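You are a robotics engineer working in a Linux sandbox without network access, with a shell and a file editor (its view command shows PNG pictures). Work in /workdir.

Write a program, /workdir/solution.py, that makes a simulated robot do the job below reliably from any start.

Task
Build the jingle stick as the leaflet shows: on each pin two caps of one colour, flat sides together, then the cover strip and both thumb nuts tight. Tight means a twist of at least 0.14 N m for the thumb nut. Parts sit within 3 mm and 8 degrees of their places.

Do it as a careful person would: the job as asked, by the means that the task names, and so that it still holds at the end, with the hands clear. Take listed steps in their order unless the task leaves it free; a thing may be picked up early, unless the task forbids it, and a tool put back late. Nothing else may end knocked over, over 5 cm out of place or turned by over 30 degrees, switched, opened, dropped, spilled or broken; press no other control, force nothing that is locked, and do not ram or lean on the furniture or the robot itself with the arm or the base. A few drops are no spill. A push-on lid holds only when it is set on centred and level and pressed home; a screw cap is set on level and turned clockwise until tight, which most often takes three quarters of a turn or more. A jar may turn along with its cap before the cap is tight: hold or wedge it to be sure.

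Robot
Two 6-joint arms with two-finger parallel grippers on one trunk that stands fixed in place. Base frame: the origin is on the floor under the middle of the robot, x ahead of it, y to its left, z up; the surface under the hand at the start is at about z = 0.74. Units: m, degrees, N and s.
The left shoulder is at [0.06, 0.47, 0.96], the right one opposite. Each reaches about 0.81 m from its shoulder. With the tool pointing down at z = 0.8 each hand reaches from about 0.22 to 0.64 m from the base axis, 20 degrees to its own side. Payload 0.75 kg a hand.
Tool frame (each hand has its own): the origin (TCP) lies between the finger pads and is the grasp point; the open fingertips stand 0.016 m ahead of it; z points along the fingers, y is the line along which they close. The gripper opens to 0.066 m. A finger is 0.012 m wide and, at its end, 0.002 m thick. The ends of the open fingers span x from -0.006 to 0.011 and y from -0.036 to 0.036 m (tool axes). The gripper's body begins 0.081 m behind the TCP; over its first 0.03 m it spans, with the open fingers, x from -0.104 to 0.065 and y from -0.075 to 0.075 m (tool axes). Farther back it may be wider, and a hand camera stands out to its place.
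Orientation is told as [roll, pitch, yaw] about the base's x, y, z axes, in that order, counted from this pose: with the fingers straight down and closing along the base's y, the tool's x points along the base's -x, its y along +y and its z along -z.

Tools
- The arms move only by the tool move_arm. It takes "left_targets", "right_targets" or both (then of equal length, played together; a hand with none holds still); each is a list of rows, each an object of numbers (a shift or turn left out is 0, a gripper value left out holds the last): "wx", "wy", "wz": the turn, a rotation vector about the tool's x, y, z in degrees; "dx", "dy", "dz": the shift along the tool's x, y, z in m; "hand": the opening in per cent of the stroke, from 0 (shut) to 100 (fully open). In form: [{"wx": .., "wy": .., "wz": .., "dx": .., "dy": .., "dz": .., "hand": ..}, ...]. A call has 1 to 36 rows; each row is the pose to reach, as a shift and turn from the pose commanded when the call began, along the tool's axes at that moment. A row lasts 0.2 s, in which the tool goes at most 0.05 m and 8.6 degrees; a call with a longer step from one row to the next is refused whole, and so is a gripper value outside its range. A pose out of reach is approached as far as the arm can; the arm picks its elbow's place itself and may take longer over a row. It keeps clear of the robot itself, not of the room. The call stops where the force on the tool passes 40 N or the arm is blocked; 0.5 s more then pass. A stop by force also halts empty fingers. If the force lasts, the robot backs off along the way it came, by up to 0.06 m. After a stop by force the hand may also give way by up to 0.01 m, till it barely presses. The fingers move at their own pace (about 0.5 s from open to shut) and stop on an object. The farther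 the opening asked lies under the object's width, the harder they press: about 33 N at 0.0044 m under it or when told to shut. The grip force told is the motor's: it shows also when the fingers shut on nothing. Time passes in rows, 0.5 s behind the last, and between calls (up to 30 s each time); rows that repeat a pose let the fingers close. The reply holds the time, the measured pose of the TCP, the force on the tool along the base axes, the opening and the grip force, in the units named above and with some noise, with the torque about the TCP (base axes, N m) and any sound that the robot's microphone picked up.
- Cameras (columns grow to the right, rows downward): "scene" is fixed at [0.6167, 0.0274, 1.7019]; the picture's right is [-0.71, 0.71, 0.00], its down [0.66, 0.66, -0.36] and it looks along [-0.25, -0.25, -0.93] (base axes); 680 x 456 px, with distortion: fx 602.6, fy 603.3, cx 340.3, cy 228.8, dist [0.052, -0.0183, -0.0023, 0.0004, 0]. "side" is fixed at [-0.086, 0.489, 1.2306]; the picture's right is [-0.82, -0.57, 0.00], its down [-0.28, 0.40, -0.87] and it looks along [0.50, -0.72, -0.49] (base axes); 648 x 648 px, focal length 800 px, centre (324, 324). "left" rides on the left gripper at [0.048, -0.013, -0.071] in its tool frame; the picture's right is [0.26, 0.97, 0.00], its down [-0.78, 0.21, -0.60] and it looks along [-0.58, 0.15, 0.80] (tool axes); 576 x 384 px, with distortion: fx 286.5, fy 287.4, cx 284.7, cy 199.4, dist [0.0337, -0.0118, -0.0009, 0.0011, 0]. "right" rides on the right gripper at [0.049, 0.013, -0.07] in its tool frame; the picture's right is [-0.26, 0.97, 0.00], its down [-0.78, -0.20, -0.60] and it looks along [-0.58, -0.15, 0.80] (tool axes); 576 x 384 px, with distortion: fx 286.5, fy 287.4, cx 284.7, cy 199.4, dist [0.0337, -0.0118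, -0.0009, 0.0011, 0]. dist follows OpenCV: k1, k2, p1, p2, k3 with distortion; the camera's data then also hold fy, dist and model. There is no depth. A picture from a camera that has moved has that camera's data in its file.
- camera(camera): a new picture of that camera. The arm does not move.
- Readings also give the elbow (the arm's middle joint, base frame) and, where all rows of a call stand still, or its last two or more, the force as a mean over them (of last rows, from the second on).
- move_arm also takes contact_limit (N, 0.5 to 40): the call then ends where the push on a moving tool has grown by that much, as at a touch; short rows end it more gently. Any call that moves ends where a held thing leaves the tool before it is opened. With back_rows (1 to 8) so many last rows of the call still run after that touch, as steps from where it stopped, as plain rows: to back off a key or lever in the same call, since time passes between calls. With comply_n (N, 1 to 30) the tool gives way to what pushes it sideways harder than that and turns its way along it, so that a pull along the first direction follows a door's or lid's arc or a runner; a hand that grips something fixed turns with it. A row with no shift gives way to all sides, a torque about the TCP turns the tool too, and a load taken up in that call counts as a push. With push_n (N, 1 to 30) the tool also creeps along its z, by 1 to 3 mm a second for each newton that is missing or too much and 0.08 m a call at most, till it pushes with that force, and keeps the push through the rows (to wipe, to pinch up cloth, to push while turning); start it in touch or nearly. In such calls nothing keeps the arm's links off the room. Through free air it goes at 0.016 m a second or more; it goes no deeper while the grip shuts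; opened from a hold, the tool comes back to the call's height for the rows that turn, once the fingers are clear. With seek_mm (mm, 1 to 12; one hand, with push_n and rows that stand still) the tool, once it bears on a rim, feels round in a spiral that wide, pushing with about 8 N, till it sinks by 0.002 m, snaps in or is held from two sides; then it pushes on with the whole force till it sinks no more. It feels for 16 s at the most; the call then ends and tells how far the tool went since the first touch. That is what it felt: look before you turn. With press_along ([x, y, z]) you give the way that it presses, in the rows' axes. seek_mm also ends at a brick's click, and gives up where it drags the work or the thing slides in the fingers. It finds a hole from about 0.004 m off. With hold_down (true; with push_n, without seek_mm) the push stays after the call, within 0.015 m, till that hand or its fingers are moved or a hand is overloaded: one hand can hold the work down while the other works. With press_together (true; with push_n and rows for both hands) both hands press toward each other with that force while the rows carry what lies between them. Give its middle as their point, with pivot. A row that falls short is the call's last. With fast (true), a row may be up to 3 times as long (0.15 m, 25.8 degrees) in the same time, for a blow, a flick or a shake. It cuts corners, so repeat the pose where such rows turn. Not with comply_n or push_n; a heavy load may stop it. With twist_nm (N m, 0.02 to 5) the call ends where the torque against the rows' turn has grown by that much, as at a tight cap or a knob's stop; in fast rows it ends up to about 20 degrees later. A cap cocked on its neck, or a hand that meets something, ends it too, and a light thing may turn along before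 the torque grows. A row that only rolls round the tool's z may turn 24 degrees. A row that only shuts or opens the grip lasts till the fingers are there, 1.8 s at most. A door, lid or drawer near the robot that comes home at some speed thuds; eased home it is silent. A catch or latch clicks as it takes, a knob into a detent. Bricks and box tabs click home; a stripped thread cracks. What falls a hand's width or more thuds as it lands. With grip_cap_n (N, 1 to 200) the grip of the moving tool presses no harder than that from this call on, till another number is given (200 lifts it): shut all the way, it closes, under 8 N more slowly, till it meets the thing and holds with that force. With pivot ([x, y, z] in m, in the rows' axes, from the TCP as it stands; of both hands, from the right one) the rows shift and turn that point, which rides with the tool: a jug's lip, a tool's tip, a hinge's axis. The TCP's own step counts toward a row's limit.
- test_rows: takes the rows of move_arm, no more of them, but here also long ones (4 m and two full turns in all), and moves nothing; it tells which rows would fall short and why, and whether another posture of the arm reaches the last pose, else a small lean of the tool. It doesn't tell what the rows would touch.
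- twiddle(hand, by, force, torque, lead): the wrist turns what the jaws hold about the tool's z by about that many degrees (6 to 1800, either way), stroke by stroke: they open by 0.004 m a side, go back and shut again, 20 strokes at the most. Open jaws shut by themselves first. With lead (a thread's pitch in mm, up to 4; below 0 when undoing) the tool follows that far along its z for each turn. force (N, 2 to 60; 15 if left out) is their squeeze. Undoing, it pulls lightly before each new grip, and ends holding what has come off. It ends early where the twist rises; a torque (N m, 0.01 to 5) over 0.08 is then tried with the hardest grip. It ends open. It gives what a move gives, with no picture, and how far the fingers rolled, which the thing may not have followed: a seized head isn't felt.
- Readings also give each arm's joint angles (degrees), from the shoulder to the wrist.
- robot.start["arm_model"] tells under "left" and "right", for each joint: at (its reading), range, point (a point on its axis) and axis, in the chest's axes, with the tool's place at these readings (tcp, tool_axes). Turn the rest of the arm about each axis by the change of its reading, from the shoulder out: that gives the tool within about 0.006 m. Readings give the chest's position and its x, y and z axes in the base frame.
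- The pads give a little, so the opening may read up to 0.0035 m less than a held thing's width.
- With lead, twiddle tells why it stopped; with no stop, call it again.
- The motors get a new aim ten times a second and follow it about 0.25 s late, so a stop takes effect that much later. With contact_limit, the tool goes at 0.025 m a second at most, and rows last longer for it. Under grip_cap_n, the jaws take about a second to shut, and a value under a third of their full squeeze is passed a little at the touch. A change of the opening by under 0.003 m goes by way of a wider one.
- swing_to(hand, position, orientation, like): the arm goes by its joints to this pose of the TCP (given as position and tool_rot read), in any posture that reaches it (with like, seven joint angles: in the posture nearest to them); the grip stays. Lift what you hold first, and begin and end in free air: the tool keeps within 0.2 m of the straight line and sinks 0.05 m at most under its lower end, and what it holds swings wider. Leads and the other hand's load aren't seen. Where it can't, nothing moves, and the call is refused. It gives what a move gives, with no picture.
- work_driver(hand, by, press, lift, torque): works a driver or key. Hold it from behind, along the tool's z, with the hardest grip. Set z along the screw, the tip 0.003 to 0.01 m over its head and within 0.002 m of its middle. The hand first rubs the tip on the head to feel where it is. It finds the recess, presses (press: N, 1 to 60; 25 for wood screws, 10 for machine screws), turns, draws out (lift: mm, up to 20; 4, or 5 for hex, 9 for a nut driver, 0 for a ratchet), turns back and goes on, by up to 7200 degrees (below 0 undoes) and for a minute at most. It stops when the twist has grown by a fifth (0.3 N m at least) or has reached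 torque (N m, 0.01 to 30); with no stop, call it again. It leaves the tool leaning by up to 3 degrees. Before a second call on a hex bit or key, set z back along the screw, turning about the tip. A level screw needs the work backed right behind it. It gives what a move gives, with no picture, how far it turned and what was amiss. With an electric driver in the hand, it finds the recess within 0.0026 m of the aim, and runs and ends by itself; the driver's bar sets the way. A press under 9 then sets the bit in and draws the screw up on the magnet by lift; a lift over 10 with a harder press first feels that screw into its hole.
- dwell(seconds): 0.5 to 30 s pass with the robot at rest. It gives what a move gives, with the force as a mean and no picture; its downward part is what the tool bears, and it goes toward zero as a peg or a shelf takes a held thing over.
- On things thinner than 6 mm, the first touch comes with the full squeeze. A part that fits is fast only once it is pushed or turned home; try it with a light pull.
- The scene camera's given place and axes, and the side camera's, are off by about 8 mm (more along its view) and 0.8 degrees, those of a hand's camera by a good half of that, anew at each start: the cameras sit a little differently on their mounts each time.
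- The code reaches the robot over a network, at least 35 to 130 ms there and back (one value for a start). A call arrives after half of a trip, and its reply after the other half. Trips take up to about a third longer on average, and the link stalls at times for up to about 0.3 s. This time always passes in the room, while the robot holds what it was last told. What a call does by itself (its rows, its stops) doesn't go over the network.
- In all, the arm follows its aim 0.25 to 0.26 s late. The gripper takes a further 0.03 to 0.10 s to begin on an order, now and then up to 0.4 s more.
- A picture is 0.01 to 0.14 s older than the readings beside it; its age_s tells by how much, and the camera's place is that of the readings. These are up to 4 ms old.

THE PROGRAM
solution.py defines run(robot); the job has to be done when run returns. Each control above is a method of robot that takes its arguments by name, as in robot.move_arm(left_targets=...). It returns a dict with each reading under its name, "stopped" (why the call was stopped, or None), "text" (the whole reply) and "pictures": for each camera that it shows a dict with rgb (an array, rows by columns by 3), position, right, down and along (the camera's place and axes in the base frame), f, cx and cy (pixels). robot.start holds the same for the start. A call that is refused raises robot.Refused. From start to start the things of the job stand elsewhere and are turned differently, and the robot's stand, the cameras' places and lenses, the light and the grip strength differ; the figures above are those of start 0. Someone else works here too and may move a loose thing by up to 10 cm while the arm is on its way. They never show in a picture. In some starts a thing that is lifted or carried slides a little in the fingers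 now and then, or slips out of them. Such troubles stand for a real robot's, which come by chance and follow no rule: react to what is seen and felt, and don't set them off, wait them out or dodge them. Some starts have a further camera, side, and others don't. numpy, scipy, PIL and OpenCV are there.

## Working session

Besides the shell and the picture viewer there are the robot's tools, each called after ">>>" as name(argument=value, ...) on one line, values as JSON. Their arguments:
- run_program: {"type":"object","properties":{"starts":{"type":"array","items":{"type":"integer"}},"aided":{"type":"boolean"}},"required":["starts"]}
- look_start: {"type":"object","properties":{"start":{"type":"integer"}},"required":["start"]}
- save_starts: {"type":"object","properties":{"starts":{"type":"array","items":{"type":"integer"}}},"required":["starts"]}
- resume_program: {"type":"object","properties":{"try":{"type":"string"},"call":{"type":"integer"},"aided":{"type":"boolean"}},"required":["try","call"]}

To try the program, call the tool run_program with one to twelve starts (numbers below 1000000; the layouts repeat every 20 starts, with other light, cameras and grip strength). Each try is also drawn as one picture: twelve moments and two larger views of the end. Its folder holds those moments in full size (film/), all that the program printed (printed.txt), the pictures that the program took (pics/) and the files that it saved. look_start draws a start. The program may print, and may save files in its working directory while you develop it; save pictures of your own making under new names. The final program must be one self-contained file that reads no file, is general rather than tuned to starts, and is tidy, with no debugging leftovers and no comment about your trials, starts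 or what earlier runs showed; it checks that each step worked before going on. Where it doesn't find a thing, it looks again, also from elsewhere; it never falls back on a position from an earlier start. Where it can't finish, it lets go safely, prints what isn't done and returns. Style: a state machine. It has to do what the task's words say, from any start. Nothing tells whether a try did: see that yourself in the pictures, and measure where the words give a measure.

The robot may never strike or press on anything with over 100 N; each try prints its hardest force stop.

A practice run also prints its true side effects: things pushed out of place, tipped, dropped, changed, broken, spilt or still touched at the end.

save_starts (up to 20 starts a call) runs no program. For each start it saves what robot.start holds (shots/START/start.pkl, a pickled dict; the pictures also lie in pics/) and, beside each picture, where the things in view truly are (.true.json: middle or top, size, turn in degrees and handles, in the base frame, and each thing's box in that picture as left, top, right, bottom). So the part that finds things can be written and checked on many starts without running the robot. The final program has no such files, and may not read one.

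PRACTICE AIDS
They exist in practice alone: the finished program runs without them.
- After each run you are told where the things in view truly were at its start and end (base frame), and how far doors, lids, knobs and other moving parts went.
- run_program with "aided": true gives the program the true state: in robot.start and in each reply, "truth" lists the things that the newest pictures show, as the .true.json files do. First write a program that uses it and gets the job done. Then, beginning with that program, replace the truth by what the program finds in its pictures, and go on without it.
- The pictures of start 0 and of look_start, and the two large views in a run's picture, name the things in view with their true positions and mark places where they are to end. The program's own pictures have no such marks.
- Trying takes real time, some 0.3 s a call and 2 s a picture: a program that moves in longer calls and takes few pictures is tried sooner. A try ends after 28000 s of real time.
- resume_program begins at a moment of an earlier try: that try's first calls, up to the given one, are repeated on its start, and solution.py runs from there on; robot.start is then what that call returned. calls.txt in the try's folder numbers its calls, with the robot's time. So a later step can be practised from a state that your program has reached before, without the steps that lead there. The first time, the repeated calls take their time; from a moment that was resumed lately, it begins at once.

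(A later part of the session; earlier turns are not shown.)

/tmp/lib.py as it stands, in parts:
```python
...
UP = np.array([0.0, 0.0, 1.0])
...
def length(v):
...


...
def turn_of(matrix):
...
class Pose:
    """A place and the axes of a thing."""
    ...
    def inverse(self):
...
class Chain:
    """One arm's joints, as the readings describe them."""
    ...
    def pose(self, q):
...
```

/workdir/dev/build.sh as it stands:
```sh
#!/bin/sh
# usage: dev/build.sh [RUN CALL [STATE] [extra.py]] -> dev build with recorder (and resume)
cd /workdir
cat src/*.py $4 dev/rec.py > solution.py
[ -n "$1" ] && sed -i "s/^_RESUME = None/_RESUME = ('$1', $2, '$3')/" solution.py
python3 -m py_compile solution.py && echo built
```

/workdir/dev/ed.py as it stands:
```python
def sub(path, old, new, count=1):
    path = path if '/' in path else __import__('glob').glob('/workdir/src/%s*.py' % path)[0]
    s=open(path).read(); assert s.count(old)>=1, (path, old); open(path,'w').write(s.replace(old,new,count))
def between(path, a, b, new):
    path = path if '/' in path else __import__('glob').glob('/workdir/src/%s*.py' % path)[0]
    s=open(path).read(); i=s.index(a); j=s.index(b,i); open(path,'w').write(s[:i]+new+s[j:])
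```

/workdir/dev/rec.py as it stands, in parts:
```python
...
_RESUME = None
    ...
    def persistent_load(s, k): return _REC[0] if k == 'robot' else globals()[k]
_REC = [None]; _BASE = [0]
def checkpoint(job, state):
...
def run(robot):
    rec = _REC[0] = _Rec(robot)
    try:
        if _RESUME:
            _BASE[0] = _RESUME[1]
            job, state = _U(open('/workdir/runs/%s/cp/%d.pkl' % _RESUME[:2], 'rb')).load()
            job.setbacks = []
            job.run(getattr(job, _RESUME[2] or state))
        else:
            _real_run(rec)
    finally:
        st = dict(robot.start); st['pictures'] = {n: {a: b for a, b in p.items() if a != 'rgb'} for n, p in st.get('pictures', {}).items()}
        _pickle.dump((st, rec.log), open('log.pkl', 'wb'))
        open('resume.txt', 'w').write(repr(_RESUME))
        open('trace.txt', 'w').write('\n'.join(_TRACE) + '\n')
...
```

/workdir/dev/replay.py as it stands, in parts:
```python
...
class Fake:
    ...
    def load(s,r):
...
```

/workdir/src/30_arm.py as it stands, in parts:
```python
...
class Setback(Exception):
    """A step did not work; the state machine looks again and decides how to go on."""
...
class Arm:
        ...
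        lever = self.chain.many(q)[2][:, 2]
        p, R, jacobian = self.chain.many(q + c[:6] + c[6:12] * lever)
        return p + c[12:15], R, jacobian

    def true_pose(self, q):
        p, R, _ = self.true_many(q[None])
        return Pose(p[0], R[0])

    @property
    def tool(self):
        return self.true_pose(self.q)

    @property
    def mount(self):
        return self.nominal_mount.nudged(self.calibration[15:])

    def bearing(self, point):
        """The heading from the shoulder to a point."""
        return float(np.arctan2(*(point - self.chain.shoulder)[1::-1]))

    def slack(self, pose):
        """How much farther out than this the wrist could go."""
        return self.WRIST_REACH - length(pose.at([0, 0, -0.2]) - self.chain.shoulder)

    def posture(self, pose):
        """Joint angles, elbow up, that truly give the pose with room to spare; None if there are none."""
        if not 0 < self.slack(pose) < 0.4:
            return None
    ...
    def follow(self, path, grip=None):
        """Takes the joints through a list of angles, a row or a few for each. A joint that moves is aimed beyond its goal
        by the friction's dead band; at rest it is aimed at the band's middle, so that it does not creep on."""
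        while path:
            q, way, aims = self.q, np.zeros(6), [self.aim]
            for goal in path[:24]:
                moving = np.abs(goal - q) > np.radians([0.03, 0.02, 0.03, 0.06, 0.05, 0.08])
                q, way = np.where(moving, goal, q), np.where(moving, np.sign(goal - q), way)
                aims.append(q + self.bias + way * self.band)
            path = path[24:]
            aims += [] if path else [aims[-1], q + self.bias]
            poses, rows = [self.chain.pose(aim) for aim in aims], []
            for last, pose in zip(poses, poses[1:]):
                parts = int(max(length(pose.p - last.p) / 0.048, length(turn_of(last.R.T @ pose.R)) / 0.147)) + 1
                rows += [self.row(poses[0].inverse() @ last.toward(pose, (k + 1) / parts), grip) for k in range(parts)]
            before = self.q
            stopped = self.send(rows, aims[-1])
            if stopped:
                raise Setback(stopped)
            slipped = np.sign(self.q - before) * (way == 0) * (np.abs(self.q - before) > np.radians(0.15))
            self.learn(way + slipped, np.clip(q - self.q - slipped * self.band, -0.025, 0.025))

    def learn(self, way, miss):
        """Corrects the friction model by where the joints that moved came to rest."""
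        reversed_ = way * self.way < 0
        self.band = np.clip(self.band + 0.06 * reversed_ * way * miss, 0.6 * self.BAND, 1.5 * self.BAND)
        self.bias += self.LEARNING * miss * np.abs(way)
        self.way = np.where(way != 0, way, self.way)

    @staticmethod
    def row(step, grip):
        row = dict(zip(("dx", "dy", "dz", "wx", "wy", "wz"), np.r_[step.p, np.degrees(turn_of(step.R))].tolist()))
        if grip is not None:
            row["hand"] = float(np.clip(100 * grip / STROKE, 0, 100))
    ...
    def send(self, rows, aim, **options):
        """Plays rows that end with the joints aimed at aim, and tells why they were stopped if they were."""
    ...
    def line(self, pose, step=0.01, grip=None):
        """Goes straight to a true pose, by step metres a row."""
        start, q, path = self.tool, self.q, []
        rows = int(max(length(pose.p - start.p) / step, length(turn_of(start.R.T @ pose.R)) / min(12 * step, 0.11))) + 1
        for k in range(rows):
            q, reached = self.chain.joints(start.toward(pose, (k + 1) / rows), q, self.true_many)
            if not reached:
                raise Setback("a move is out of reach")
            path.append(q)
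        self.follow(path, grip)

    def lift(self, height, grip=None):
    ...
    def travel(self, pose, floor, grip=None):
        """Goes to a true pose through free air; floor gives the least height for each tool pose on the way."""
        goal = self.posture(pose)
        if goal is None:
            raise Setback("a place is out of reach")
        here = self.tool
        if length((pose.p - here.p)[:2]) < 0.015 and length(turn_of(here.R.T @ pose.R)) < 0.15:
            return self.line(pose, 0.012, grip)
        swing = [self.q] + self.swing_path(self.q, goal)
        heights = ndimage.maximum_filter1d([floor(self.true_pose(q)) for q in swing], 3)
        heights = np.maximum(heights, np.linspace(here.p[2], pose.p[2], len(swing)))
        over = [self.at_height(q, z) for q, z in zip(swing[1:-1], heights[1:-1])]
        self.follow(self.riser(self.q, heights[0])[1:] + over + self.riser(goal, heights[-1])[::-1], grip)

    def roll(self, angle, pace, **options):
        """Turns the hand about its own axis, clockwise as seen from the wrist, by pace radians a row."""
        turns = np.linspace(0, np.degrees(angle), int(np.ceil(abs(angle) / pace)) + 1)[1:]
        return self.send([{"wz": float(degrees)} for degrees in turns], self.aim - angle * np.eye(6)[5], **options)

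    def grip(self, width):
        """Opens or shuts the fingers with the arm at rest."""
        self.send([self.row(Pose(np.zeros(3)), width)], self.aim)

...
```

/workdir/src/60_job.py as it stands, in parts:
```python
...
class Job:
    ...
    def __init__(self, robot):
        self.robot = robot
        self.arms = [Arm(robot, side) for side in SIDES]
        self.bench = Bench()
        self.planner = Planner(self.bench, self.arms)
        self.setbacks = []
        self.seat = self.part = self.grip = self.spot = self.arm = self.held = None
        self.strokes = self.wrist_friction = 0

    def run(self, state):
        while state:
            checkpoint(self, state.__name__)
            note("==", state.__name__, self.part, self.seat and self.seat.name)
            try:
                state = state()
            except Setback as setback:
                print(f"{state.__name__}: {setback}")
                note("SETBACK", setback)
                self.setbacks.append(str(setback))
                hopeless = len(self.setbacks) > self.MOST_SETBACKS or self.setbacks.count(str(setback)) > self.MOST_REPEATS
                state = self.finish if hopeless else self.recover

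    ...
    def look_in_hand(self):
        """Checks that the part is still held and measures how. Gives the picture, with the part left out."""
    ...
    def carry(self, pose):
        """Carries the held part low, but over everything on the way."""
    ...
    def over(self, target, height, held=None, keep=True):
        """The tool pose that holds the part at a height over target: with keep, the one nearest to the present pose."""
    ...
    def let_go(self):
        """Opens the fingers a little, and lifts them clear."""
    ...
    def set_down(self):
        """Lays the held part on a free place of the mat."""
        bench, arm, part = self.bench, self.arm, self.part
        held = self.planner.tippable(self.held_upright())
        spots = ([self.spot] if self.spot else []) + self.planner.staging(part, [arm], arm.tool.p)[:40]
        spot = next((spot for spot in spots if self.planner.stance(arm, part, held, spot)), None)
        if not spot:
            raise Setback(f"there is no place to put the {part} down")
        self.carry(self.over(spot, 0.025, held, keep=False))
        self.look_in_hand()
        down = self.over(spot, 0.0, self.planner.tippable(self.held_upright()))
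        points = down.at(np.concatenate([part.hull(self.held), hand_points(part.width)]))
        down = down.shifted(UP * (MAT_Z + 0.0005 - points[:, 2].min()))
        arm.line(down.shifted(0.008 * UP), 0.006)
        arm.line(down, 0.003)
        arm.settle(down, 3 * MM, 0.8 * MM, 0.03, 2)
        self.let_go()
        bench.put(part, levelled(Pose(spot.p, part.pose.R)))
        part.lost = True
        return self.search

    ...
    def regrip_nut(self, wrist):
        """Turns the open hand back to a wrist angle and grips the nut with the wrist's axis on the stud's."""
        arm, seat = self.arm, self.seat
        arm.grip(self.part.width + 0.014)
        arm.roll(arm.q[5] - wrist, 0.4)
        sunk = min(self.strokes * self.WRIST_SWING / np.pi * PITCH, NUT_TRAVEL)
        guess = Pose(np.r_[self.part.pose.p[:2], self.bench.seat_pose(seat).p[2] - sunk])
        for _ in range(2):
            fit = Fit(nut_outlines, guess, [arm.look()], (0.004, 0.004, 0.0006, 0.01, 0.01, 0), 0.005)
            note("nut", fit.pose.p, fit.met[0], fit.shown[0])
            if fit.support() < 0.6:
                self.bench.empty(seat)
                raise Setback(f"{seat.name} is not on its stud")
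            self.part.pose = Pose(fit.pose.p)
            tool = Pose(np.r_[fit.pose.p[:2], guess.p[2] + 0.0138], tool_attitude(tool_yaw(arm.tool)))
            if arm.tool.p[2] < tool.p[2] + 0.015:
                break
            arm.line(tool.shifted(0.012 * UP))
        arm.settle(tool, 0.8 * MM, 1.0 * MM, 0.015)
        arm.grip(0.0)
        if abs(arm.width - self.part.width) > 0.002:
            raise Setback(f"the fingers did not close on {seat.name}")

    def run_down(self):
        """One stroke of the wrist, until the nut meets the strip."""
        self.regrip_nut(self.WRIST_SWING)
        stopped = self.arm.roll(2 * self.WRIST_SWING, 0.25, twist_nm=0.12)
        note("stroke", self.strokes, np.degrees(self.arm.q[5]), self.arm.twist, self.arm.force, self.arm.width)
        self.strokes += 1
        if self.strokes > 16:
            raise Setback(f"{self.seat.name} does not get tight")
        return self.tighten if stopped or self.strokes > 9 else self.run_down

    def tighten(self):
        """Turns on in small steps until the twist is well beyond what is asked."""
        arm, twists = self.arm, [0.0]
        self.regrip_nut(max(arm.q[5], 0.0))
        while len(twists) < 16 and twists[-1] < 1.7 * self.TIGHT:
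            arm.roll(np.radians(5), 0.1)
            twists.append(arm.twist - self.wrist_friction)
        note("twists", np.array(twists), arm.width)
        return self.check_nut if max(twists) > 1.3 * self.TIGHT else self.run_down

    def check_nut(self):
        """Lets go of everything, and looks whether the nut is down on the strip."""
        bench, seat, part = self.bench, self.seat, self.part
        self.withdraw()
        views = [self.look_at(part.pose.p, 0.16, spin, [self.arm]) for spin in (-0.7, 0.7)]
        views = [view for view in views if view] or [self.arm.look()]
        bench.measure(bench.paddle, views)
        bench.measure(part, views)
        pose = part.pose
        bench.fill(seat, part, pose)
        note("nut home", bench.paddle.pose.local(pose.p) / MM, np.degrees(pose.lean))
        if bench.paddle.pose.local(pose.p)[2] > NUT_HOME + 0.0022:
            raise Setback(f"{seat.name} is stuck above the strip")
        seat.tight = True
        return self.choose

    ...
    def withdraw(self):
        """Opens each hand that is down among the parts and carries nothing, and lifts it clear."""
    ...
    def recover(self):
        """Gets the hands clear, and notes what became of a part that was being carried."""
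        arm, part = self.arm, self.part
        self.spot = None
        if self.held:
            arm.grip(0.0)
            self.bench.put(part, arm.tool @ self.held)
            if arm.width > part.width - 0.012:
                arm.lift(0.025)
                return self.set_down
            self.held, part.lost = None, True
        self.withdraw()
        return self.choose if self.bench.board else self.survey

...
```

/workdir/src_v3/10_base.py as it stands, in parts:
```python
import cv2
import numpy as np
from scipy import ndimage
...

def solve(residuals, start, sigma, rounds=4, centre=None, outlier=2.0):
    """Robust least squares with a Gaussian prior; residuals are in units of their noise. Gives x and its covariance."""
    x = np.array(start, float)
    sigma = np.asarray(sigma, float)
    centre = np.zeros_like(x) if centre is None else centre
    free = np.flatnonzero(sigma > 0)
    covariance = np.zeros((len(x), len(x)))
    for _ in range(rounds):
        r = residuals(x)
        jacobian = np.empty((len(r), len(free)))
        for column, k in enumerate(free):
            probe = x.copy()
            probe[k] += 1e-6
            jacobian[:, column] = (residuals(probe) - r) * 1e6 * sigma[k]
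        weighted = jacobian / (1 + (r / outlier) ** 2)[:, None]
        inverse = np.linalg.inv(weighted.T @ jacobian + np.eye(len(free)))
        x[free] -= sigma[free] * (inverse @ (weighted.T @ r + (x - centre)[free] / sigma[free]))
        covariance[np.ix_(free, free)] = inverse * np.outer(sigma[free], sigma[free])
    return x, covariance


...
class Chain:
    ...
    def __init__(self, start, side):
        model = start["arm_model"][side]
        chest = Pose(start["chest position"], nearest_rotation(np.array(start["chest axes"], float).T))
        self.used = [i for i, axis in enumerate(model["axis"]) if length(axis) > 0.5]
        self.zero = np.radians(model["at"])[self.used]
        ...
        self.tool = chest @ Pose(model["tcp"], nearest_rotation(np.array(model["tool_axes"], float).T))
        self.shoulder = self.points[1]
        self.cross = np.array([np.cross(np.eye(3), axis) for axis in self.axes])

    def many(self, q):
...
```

```bash
cd /workdir && python3 dev/pics.py 023_start3 3 0.9 583 634 651 659 661 688 690 715 738; cat dev/calls.py | head -20; python3 dev/calls.py 023_start3 652 672 | cut -c1-220; python3 dev/calls.py 023_start3 626 641 | cut -c1-220
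```

```text
import sys,pickle,numpy as np
run=sys.argv[1]; a,b=int(sys.argv[2]),int(sys.argv[3])
st,log=pickle.load(open(f'/workdir/runs/{run}/log.pkl','rb')); base=eval(open(f'/workdir/runs/{run}/resume.txt').read()); base=base[1] if base else 0
for i,(n,k,r) in enumerate(log):
    c=i+1+base
    if a<=c<=b:
        side=next((s for s in('left','right') if s+'_targets' in k),None)
        if not side or 'refused' in r: print(c,n,k if not side else '',r.get('refused','')); continue
        rows=k[side+'_targets']; l=rows[-1]
        print(c,side,len(rows),'last',np.round([l.get(x,0)*1e3 for x in('dx','dy','dz')],1),np.round([l.get(x,0) for x in('wx','wy','wz')],1),l.get('hand') and round(l['hand']),'t',r['time'],'p',np.round(np.array(r[side+'_position'])*1e3,1),'F',r[side+'_contact_force'],'w',r[side+'_grip_width'],r[side+'_finger_force'],r['stopped'] or '')
652 left 11 last [13.3 -1.5 29.3] [ 0.7  0.7 -0.2] None t 1082.2 p [405.8 123.9 815.5] F [1.9, -1.5, 0.6] w 0.0587 0.0 
653 left 12 last [18.4 -0.3 42.2] [-0.1 -0.6  0.2] None t 1085.2 p [404.9 124.5 768.2] F [1.0, -0.7, -1.1] w 0.0587 0.1 
654 left 1 last [0. 0. 0.] [0. 0. 0.] 0.0 t 1086.7 p [405.  124.  768.5] F [-0.3, -0.6, -1.0] w 0.0414 27.9 
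655 right 19 last [-21.1 427.2 139.8] [  0.3  -3.2 -50. ] 57 t 1091.1 p [388.4 -91.2 846.9] F [-3.7, -3.4, -0.8] w 0.0374 0.1 
656 right 4 last [0. 0. 0.] [ 0.  0. 20.] None t 1092.5 p [389.9 -90.4 848.1] F [-3.8, -3.2, -0.3] w 0.0374 0.1 
657 right 1 last [0. 0. 0.] [0. 0. 0.] 51 t 1093.8 p [390.1 -90.2 848.3] F [-4.5, -5.6, -0.8] w 0.0335 0.1 
658 right 6 last [0. 0. 0.] [   0.     0.  -115.8] None t 1095.5 p [391.1 -89.6 848.2] F [0.2, 0.9, 0.5] w 0.0335 0.0 
659 camera {'camera': 'right'} 
660 right 25 last [ 3.3  1.3 24.4] [  0.5   0.2 169.2] None t 1101.2 p [394.1 -93.  820.4] F [-0.7, -0.5, -0.6] w 0.0335 0.1 
661 camera {'camera': 'right'} 
662 right 25 last [-3.1 -0.3 11. ] [ -2.    0.2 168. ] None t 1104.5 p [397.5 -91.8 817.8] F [2.0, 1.7, -0.2] w 0.0335 0.0 
663 right 27 last [4.1 0.5 4.5] [ 0.1  0.4 -0.7] None t 1105.3 p [398.3 -93.3 818. ] F [2.1, 2.7, 0.4] w 0.0335 0.0 
664 right 27 last [ 3.8 -0.9  5.2] [ 0.5  0.4 -0.8] None t 1106.1 p [399.7 -94.  817.8] F [2.2, 3.4, 0.5] w 0.0335 0.0 
665 right 27 last [ 3.9 -0.7  5. ] [ 0.5  0.4 -1. ] None t 1106.8 p [401.  -95.3 817.7] F [1.7, 2.9, 0.9] w 0.0335 0.0 
666 right 28 last [ 3.3 -0.7  4.8] [ 0.6  0.1 -1.2] None t 1107.6 p [400.6 -96.6 817.6] F [-0.8, -1.1, 0.1] w 0.0335 0.0 
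667 right 30 last [ 3.3 -0.5  4.9] [ 0.6 -0.3 -1.2] None t 1108.5 p [402.6 -97.8 817.6] F [0.8, 1.4, -0.3] w 0.0335 0.0 
668 right 1 last [0. 0. 0.] [0. 0. 0.] 0.0 t 1109.5 p [401.9 -98.2 816.5] F [-0.1, 0.3, 0.4] w 0.0 19.5 
669 right 1 last [0. 0. 0.] [0. 0. 0.] 18 t 1110.5 p [402.4 -97.9 816.5] F [1.3, 2.3, -0.6] w 0.012 0.1 
670 right 17 last [-14.7  -4.3 -23. ] [1.000e-01 9.000e-01 1.001e+02] None t 1111.3 p [403.6 -98.8 816.5] F [1.8, 3.2, -0.4] w 0.012 0.1 
671 left 1 last [0. 0. 0.] [0. 0. 0.] 81 t 1112.2 p [405.  123.5 768.5] F [0.3, 0.3, 0.0] w 0.0534 0.0 
672 left 14 last [-30.3   1.7 -63.7] [-0.  -0.2 -0. ] None t 1115.6 p [404.5 124.  834.8] F [-0.6, 0.5, -1.7] w 0.0534 0.1 
626 camera {'camera': 'left'} 
627 left 5 last [-0.1 -0.7 -1.1] [-0.1  0.   0.6] None t 1033.0 p [405.3 126.2 808.3] F [-2.8, 1.7, 0.1] w 0.0342 0.1 
628 left 3 last [-0.2 -0.  -0. ] [-0.  -0.  -0.1] None t 1034.2 p [405.5 126.1 808.4] F [-2.7, 2.7, 0.1] w 0.0342 0.0 
629 left 5 last [ 0.1 -0.2  1.6] [-0.  -0.   0.1] None t 1035.8 p [406.1 126.2 807.2] F [-2.4, 3.2, -0.4] w 0.0342 0.0 
630 left 1 last [0. 0. 0.] [0. 0. 0.] 0.0 t 1036.7 p [405.9 126.  807.3] F [0.1, -0.3, -0.5] w 0.0198 28.3 
631 left 20 last [0. 0. 0.] [  0.   0. 280.] None t 1045.0 p [407.1 127.8 806.8] F [-0.7, 2.1, 0.0] w 0.0191 27.9 stopped in row 19 (left hand): the torque grew by the amount asked; the commanded pose is now the measured
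632 left 1 last [0. 0. 0.] [0. 0. 0.] 51 t 1046.0 p [407.8 127.5 806.9] F [0.9, -1.2, -0.1] w 0.0341 0.0 
633 left 5 last [0. 0. 0.] [  0.    0.  -96.2] None t 1047.5 p [406.8 128.5 806.5] F [-0.8, 1.7, -0.7] w 0.0341 0.0 
634 camera {'camera': 'left'} 
635 left 5 last [ 0.7 -2.1  0.3] [ 0.6  0.2 -0.2] None t 1049.3 p [405.3 126.7 806.6] F [-0.9, 0.8, 0.5] w 0.0341 0.1 
636 left 5 last [-0.2 -0.2 -0.1] [-0.7 -0.1  0.4] None t 1050.8 p [406.9 126.5 806.5] F [1.6, -1.3, -0.1] w 0.0341 0.0 
637 left 5 last [ 0.8 -0.3  0.1] [0.3 0.3 0.2] None t 1052.4 p [404.4 127.3 805. ] F [2.5, -1.2, -1.3] w 0.0341 0.0 
638 left 5 last [-0.9  0.   0.4] [ 0.  -0.4  0.2] None t 1054.0 p [404.7 126.8 805.4] F [1.2, -1.4, -0.5] w 0.0341 0.1 
639 left 1 last [0. 0. 0.] [0. 0. 0.] 0.0 t 1055.0 p [404.6 126.8 805.4] F [0.4, -0.9, 0.1] w 0.0194 28.2 
640 left 1 last [0. 0. 0.] [0. 0. 5.] None t 1055.7 p [405.1 127.3 805.3] F [1.9, -1.4, -0.5] w 0.0197 28.0 
641 left 1 last [0. 0. 0.] [0. 0. 0.] 48 t 1056.7 p [404.7 127.4 805.3] F [0.6, 0.1, 0.0] w 0.0317 0.1 
```

View /workdir/v/a.png

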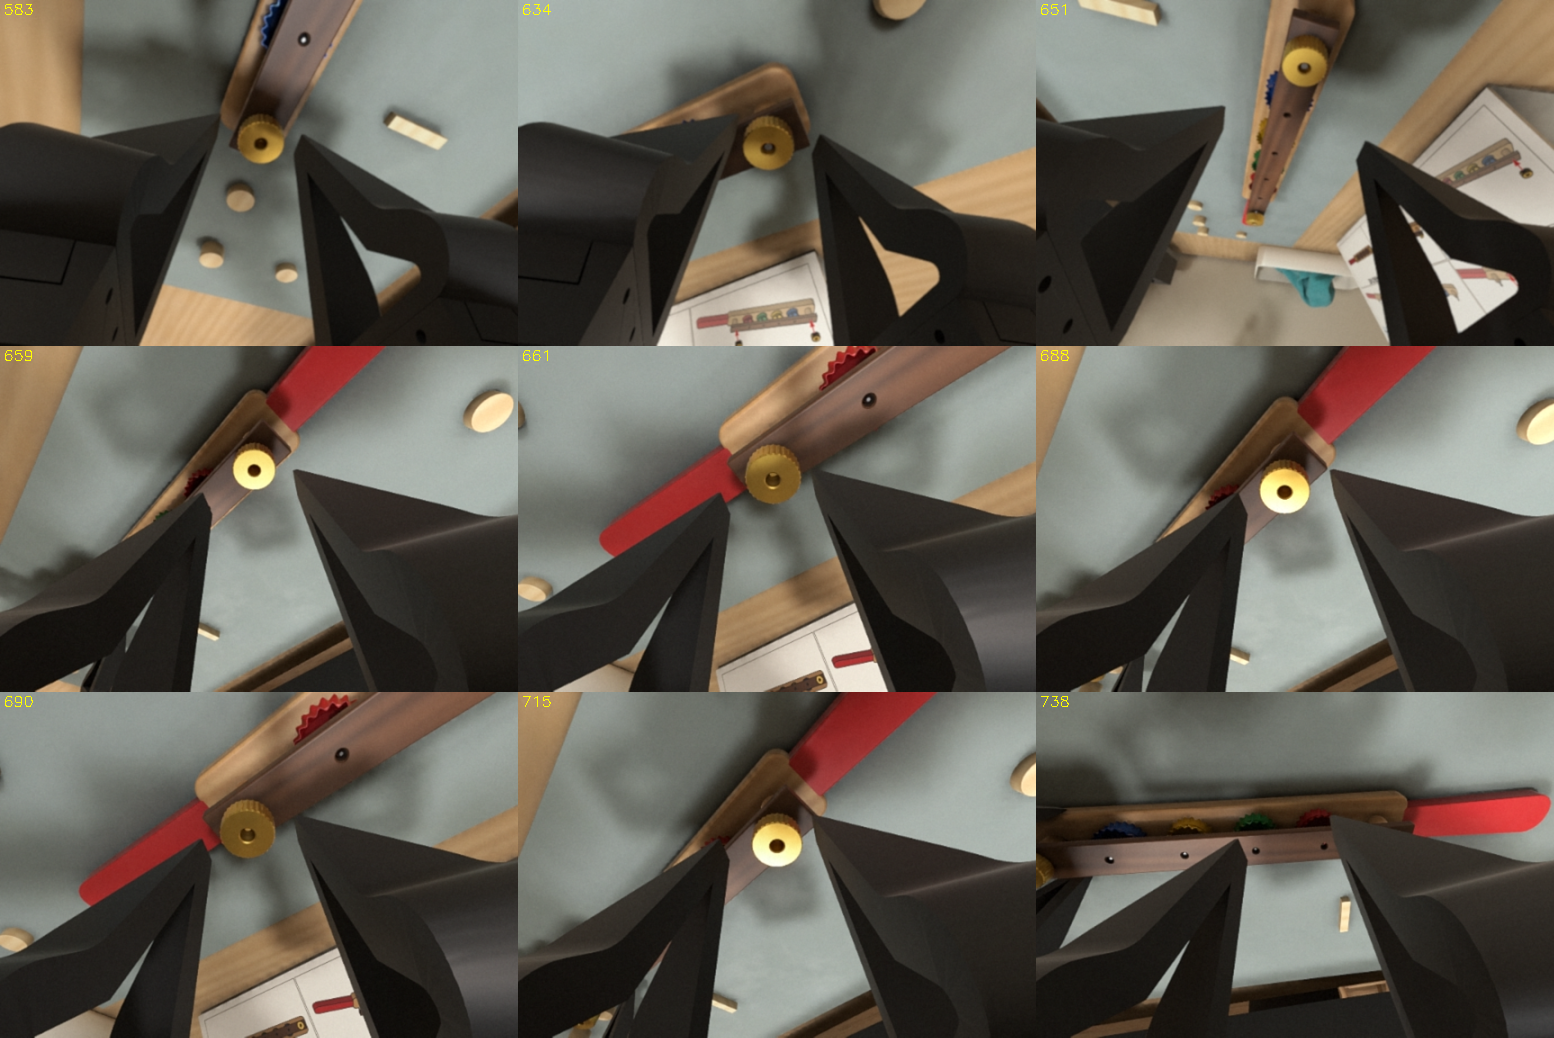

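```bash
cd /workdir && cat > /tmp/e3.py <<'E'
from ed import *
between('30','''        while path:
            q, way, aims''','''    def learn(''','''        q, way, aims = self.q, np.zeros(6), [self.aim]
        for goal in path:
            moving = np.abs(goal - q) > np.radians([0.03, 0.02, 0.03, 0.06, 0.05, 0.08])
            q, way = np.where(moving, goal, q), np.where(moving, np.sign(goal - q), way)
            aims.append(q + self.bias + way * self.band)
        self.play(aims + [aims[-1], q + self.bias], grip, q, way)

    def play(self, aims, grip, goal, way):
        pass

''')
between('30','''        self.play(aims + [aims[-1]''','''    def learn(''','''        before = self.q
        self.play(aims + [aims[-1], q + self.bias], grip)
        slipped = np.sign(self.q - before) * (way == 0) * (np.abs(self.q - before) > np.radians(0.15))
        self.learn(way + slipped, np.clip(q - self.q - slipped * self.band, -0.025, 0.025))

    def play(self, aims, grip):
        """Aims the joints at a list of angles, the first being the present aim."""
        steps = []
        for last, aim in zip(aims, aims[1:]):
            a, b = self.chain.pose(last), self.chain.pose(aim)
            steps += list(np.linspace(last, aim, int(max(length(b.p - a.p) / 0.045, turn_between(a, b) / 0.14)) + 2)[1:])
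        for part in np.array_split(steps, len(steps) // 37 + 1):
            start = self.chain.pose(self.aim).inverse()
            stopped = self.send([self.row(start @ self.chain.pose(aim), grip) for aim in part], part[-1])
            if stopped:
                raise Setback(stopped)

''')
sub('30','np.array_split(steps, len(steps) // 37 + 1)','np.array_split(steps, (len(steps) + 35) // 36)')
sub('10','''def solve(''','''def turn_between(a, b):
    """The angle between the axes of two poses."""
    return length(turn_of(a.R.T @ b.R))


def solve(''')
sub('30','length(turn_of(start.R.T @ pose.R))','turn_between(start, pose)')
sub('30','length(turn_of(here.R.T @ pose.R))','turn_between(here, pose)')
between('30','''    def roll(''','''    def grip(''','''    @property
    def wrist(self):
        """The last joint's angle, counted clockwise as seen from the arm."""
        return self.q[5] * self.chain.clockwise

    def roll(self, angle, pace, **options):
        """Turns the hand clockwise about its own axis, by pace radians a row, and tells why it stopped if it did."""
        turns = np.linspace(0, np.degrees(angle), int(abs(angle) / pace) + 2)[1:]
        aim = self.aim + angle * self.chain.clockwise * np.eye(6)[5]
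        return self.send([{"wz": float(degrees)} for degrees in turns], aim, **options)

''')
sub('10','''        self.shoulder = self.points[1]
''','''        self.shoulder = self.points[1]
        self.clockwise = np.sign(self.axes[5] @ self.tool.R[:, 2])
''')
sub('60','arm.roll(arm.q[5] - wrist, 0.4)','arm.roll(wrist - arm.wrist, 0.4)')
sub('60','self.regrip_nut(self.WRIST_SWING)','self.regrip_nut(-self.WRIST_SWING)')
sub('60','self.regrip_nut(max(arm.q[5], 0.0))','self.regrip_nut(min(arm.wrist, 0.0))')
sub('60','''        while len(twists) < 16 and twists[-1] < 1.7 * self.TIGHT:
            arm.roll(np.radians(5), 0.1)''','''        while len(twists) < 20 and min(twists[-2:]) < 1.6 * self.TIGHT:
            arm.roll(np.radians(4), 0.1)''')
sub('60','''return self.check_nut if max(twists) > 1.3 * self.TIGHT else self.run_down''','''return self.check_nut if sorted(twists)[-2] > 1.3 * self.TIGHT else self.run_down''')
sub('60','(0.004, 0.004, 0.0006, 0.01, 0.01, 0), 0.005)','(0.004, 0.004, 0.001, 0.01, 0.01, 0), 0.005)')
sub('60','''tool = Pose(np.r_[fit.pose.p[:2], guess.p[2] + 0.0138], tool_attitude''','''tool = Pose(fit.pose.p + 0.0142 * UP, tool_attitude''')
s=open('dev/rec.py').read()
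s=s.replace("            job.setbacks = []\n","            job.setbacks = []\n            for a in job.arms: a.chain = Chain(_pickle.load(open('/workdir/runs/%s/log.pkl' % _ROOT(_RESUME[0]), 'rb'))[0], a.side)\n")
s=s.replace("_REC = [None]","def _ROOT(r):\n    b = eval(open('/workdir/runs/%s/resume.txt' % r).read())\n    return _ROOT(b[0]) if b else r\n_REC = [None]")
open('dev/rec.py','w').write(s)
E
PYTHONPATH=dev python3 /tmp/e3.py && sed -n '/def follow/,/def learn/p' src/30_arm.py && ls runs/023_start3/cp | sort -n | tr '\n' ' ' && dev/build.sh 023_start3 649 ''
```

```text
    def follow(self, path, grip=None):
        """Takes the joints through a list of angles, a row or a few for each. A joint that moves is aimed beyond its goal
        by the friction's dead band; at rest it is aimed at the band's middle, so that it does not creep on."""
        q, way, aims = self.q, np.zeros(6), [self.aim]
        for goal in path:
            moving = np.abs(goal - q) > np.radians([0.03, 0.02, 0.03, 0.06, 0.05, 0.08])
            q, way = np.where(moving, goal, q), np.where(moving, np.sign(goal - q), way)
            aims.append(q + self.bias + way * self.band)
        before = self.q
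        self.play(aims + [aims[-1], q + self.bias], grip)
        slipped = np.sign(self.q - before) * (way == 0) * (np.abs(self.q - before) > np.radians(0.15))
        self.learn(way + slipped, np.clip(q - self.q - slipped * self.band, -0.025, 0.025))

    def play(self, aims, grip):
        """Aims the joints at a list of angles, the first being the present aim."""
        steps = []
        for last, aim in zip(aims, aims[1:]):
            a, b = self.chain.pose(last), self.chain.pose(aim)
            steps += list(np.linspace(last, aim, int(max(length(b.p - a.p) / 0.045, turn_between(a, b) / 0.14)) + 2)[1:])
        for part in np.array_split(steps, (len(steps) + 35) // 36):
            start = self.chain.pose(self.aim).inverse()
            stopped = self.send([self.row(start @ self.chain.pose(aim), grip) for aim in part], part[-1])
            if stopped:
                raise Setback(stopped)

    def learn(self, way, miss):
565.pkl 578.pkl 586.pkl 591.pkl 597.pkl 602.pkl 609.pkl 615.pkl 623.pkl 631.pkl 640.pkl 649.pkl 656.pkl 668.pkl 672.pkl 685.pkl 697.pkl 701.pkl 712.pkl 722.pkl 726.pkl 735.pkl 738.pkl 740.pkl 743.pkl 753.pkl 755.pkl 763.pkl 765.pkl 775.pkl 777.pkl 786.pkl built
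```

>>> resume_program(try="023_start3", call=649)

```text
start 3: the program ran to its end; ended at 1256 s after 90 calls; force stops 0; side effects: none; picture: runs/024_start3/film.png
truly, at the start (base frame, m): jingle paddle middle [0.385, -0.041, 0.772], turned -93.0 degrees; blue jingle cap middle [0.312, 0.205, 0.76], turned 87.0 degrees; blue jingle cap middle [0.361, -0.314, 0.76], turned 87.0 degrees; yellow jingle cap middle [0.39, 0.271, 0.76], turned 87.0 degrees; yellow jingle cap middle [0.292, -0.185, 0.76], turned 87.0 degrees; green jingle cap middle [0.289, -0.25, 0.76], turned 87.0 degrees; green jingle cap middle [0.315, 0.274, 0.76], turned 87.0 degrees; red jingle cap middle [0.286, -0.315, 0.76], turned 87.0 degrees; red jingle cap middle [0.387, 0.201, 0.76], turned 87.0 degrees; cover strip middle [0.298, 0.02, 0.76], turned -93.0 degrees; thumb nut middle [0.462, 0.089, 0.754], turned -59.0 degrees; thumb nut middle [0.291, -0.411, 0.745], turned 123.0 degrees; jingle stick project board middle [0.341, -0.012, 0.751], turned -93.0 degrees; jingle stick leaflet middle [0.644, -0.105, 0.873], turned -87.0 degrees
truly, at the end (base frame, m): jingle paddle middle [0.394, -0.037, 0.772], turned -94.0 degrees; blue jingle cap middle [0.403, 0.085, 0.766], turned 83.0 degrees; blue jingle cap middle [0.403, 0.085, 0.772], turned 83.0 degrees; yellow jingle cap middle [0.4, 0.041, 0.766], turned 53.0 degrees; yellow jingle cap middle [0.399, 0.041, 0.772], turned 53.0 degrees; green jingle cap middle [0.397, -0.002, 0.766], turned 83.0 degrees; green jingle cap middle [0.396, -0.003, 0.772], turned 68.0 degrees; red jingle cap middle [0.394, -0.045, 0.766], turned 94.0 degrees; red jingle cap middle [0.394, -0.047, 0.772], turned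 84.0 degrees; cover strip middle [0.399, 0.019, 0.783], turned -95.0 degrees; thumb nut middle [0.407, 0.127, 0.792], turned 3.0 degrees; thumb nut middle [0.39, -0.088, 0.792], turned -57.0 degrees; teal t-shirt middle [0.559, -0.528, 0.776], its own corners (two of the hem, then the upper outer ends) [[0.555, -0.449, 0.745], [0.563, -0.521, 0.745], [0.461, -0.577, 0.745], [0.636, -0.473, 0.745]], the middle of its top edge [0.536, -0.612, 0.749], 20% lying open; shirt basket middle [0.55, -0.525, 0.765], turned -180.0 degrees
The jingle stick is built.
```

```bash
cd /workdir
cut -c1-170 runs/024_start3/trace.txt | sed 's/\.0000//g' | grep -v "== run_down" | head -50
```

```text
649 == hold_paddle nut the thumb nut at the handle
651 measure paddle [0.3979 0.0200 0.7500] moved [-0.14 -0.79 -0.17] -0.1163 lean 0.1741 [114 19 0 0 0 0 76 42 42] [116 20 0 0 0 0 83 42 42] [0.04 0.47]
657 holder 0.0414 28.4
659 wrist friction 0.0500
662 nut [0.3902 -0.0860 0.7965] [39 16] [42 16]
664 nut [0.3906 -0.0860 0.7969] [42 16] [42 16]
668 stroke 0 140.4 0.0800 [-0.40 -1.60 0.30] 0.0198
671 nut [0.3916 -0.0870 0.7964] [42 16] [42 16]
677 stroke 1 140.3 0.1200 [-0.10 1.20 -0.30] 0.0196
680 nut [0.3918 -0.0870 0.7957] [42 16] [42 16]
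684 stroke 2 140.7 0.0900 [-1.30 -0.40 -0.20] 0.0190
687 nut [0.3911 -0.0875 0.7950] [42 15] [42 16]
690 stroke 3 140.0 0.0900 [0.20 0.70 -0.10] 0.0192
693 nut [0.3912 -0.0873 0.7946] [42 16] [42 16]
696 stroke 4 140.7 0.0600 [2.30 2.20 -0.70] 0.0198
699 nut [0.3911 -0.0872 0.7940] [42 15] [42 16]
703 stroke 5 139.7 0.0900 [-0.60 0.60 0.60] 0.0199
706 nut [0.3911 -0.0869 0.7935] [42 15] [42 16]
710 stroke 6 140.4 0.1000 [0 -0.60 0] 0.0191
713 nut [0.3914 -0.0872 0.7930] [42 12] [42 16]
715 STOPPED move_arm stopped in row 16 (right hand): the torque grew by the amount asked; the commanded pose is now the measured one
715 stroke 7 75.6 -0.2000 [0.60 -1 0.20] 0.0191
715 == tighten nut the thumb nut at the handle
718 nut [0.3901 -0.0877 0.7924] [39 14] [42 16]
729 twists [0 0.23 0.17 0.28 0.23] 0.0194
729 == check_nut nut the thumb nut at the handle
738 measure paddle [0.3989 0.0209 0.7499] moved [0.99 0.92 -0.04] 0.1991 lean 0.1170 [118 5 0 0 0 0 55 42 42] [118 5 0 0 0 0 82 42 42] [0.03 0.14]
738 measure nut [0.3911 -0.0865 0.7916] moved [0.27 0.94 -4.25] 0 lean 2.87 [38 16] [42 16] [0.06 0.06]
738 nut home [107.7 0.09 41.7] 0
738 == choose nut the thumb nut at the handle
738 == finish nut None
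```

View /workdir/runs/024_start3/film.png

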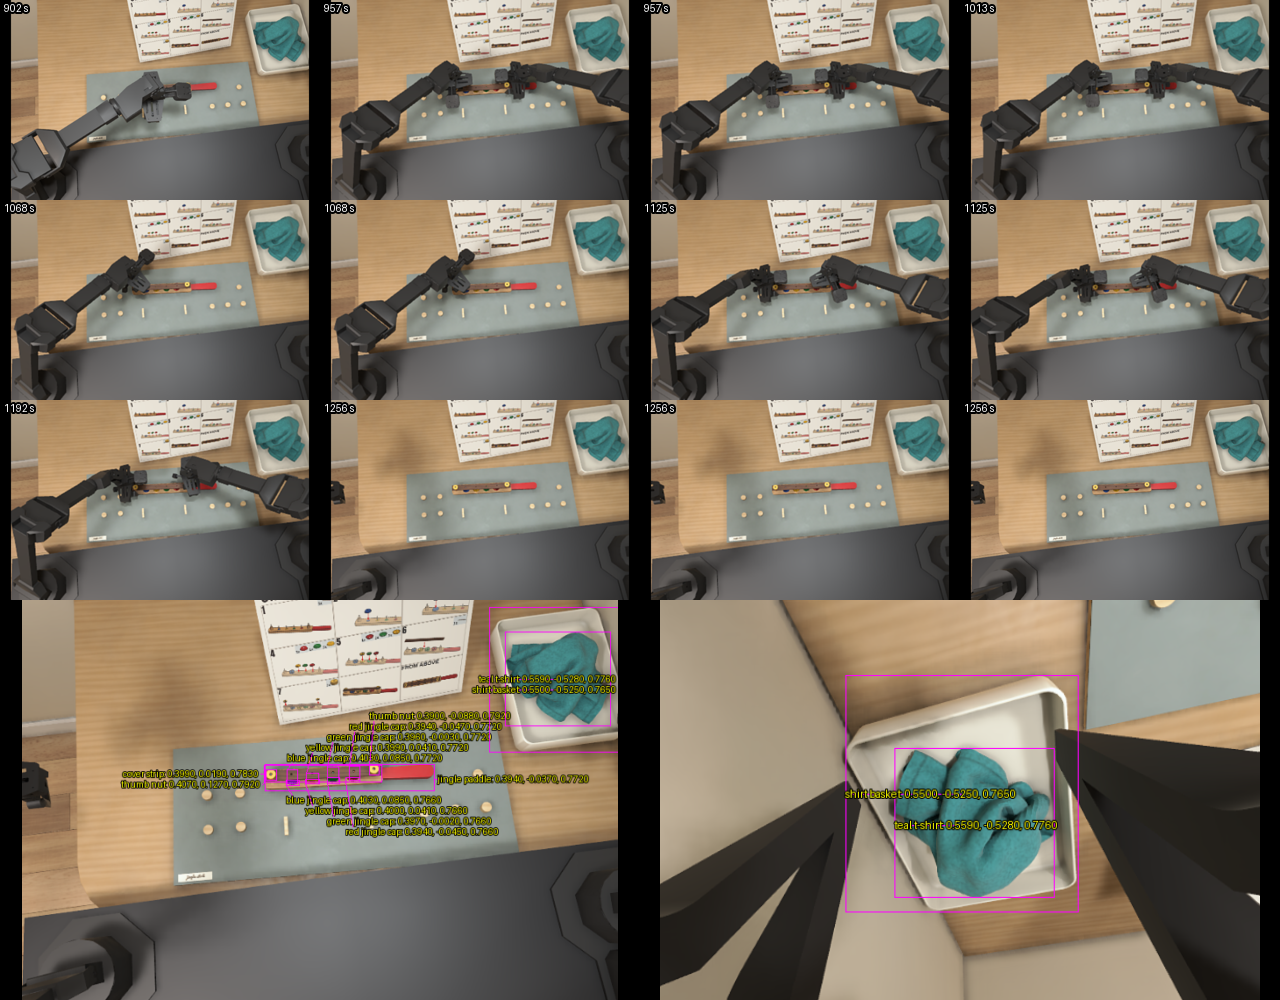

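```bash
cd /workdir && cat > /tmp/e4.py <<'E'
from ed import *
sub('60','''        self.setbacks = []
''','''        self.setbacks, self.failed = [], None
''')
sub('60','''                self.setbacks.append(str(setback))
''','''                self.failed = state
                self.setbacks.append(str(setback))
''')
sub('60','''        self.carry(self.over(spot, 0.025, held, keep=False))
        self.look_in_hand()
''','''        self.carry(self.over(spot, 0.025, held, keep=False))
        with suppress(Setback):
            self.look_in_hand()
''')
sub('10','import cv2\n','from contextlib import suppress\n\nimport cv2\n')
between('60','''        if self.held:
            arm.grip(0.0)''','''        self.withdraw()
        return self.choose if''','''        if self.held:
            arm.grip(0.0)
            if arm.width > part.width - 0.012 and self.failed != self.set_down:
                arm.lift(0.025)
                return self.set_down
            self.let_go()
            part.lost = True
''')
E
PYTHONPATH=dev python3 /tmp/e4.py && dev/build.sh
```

```text
built
```

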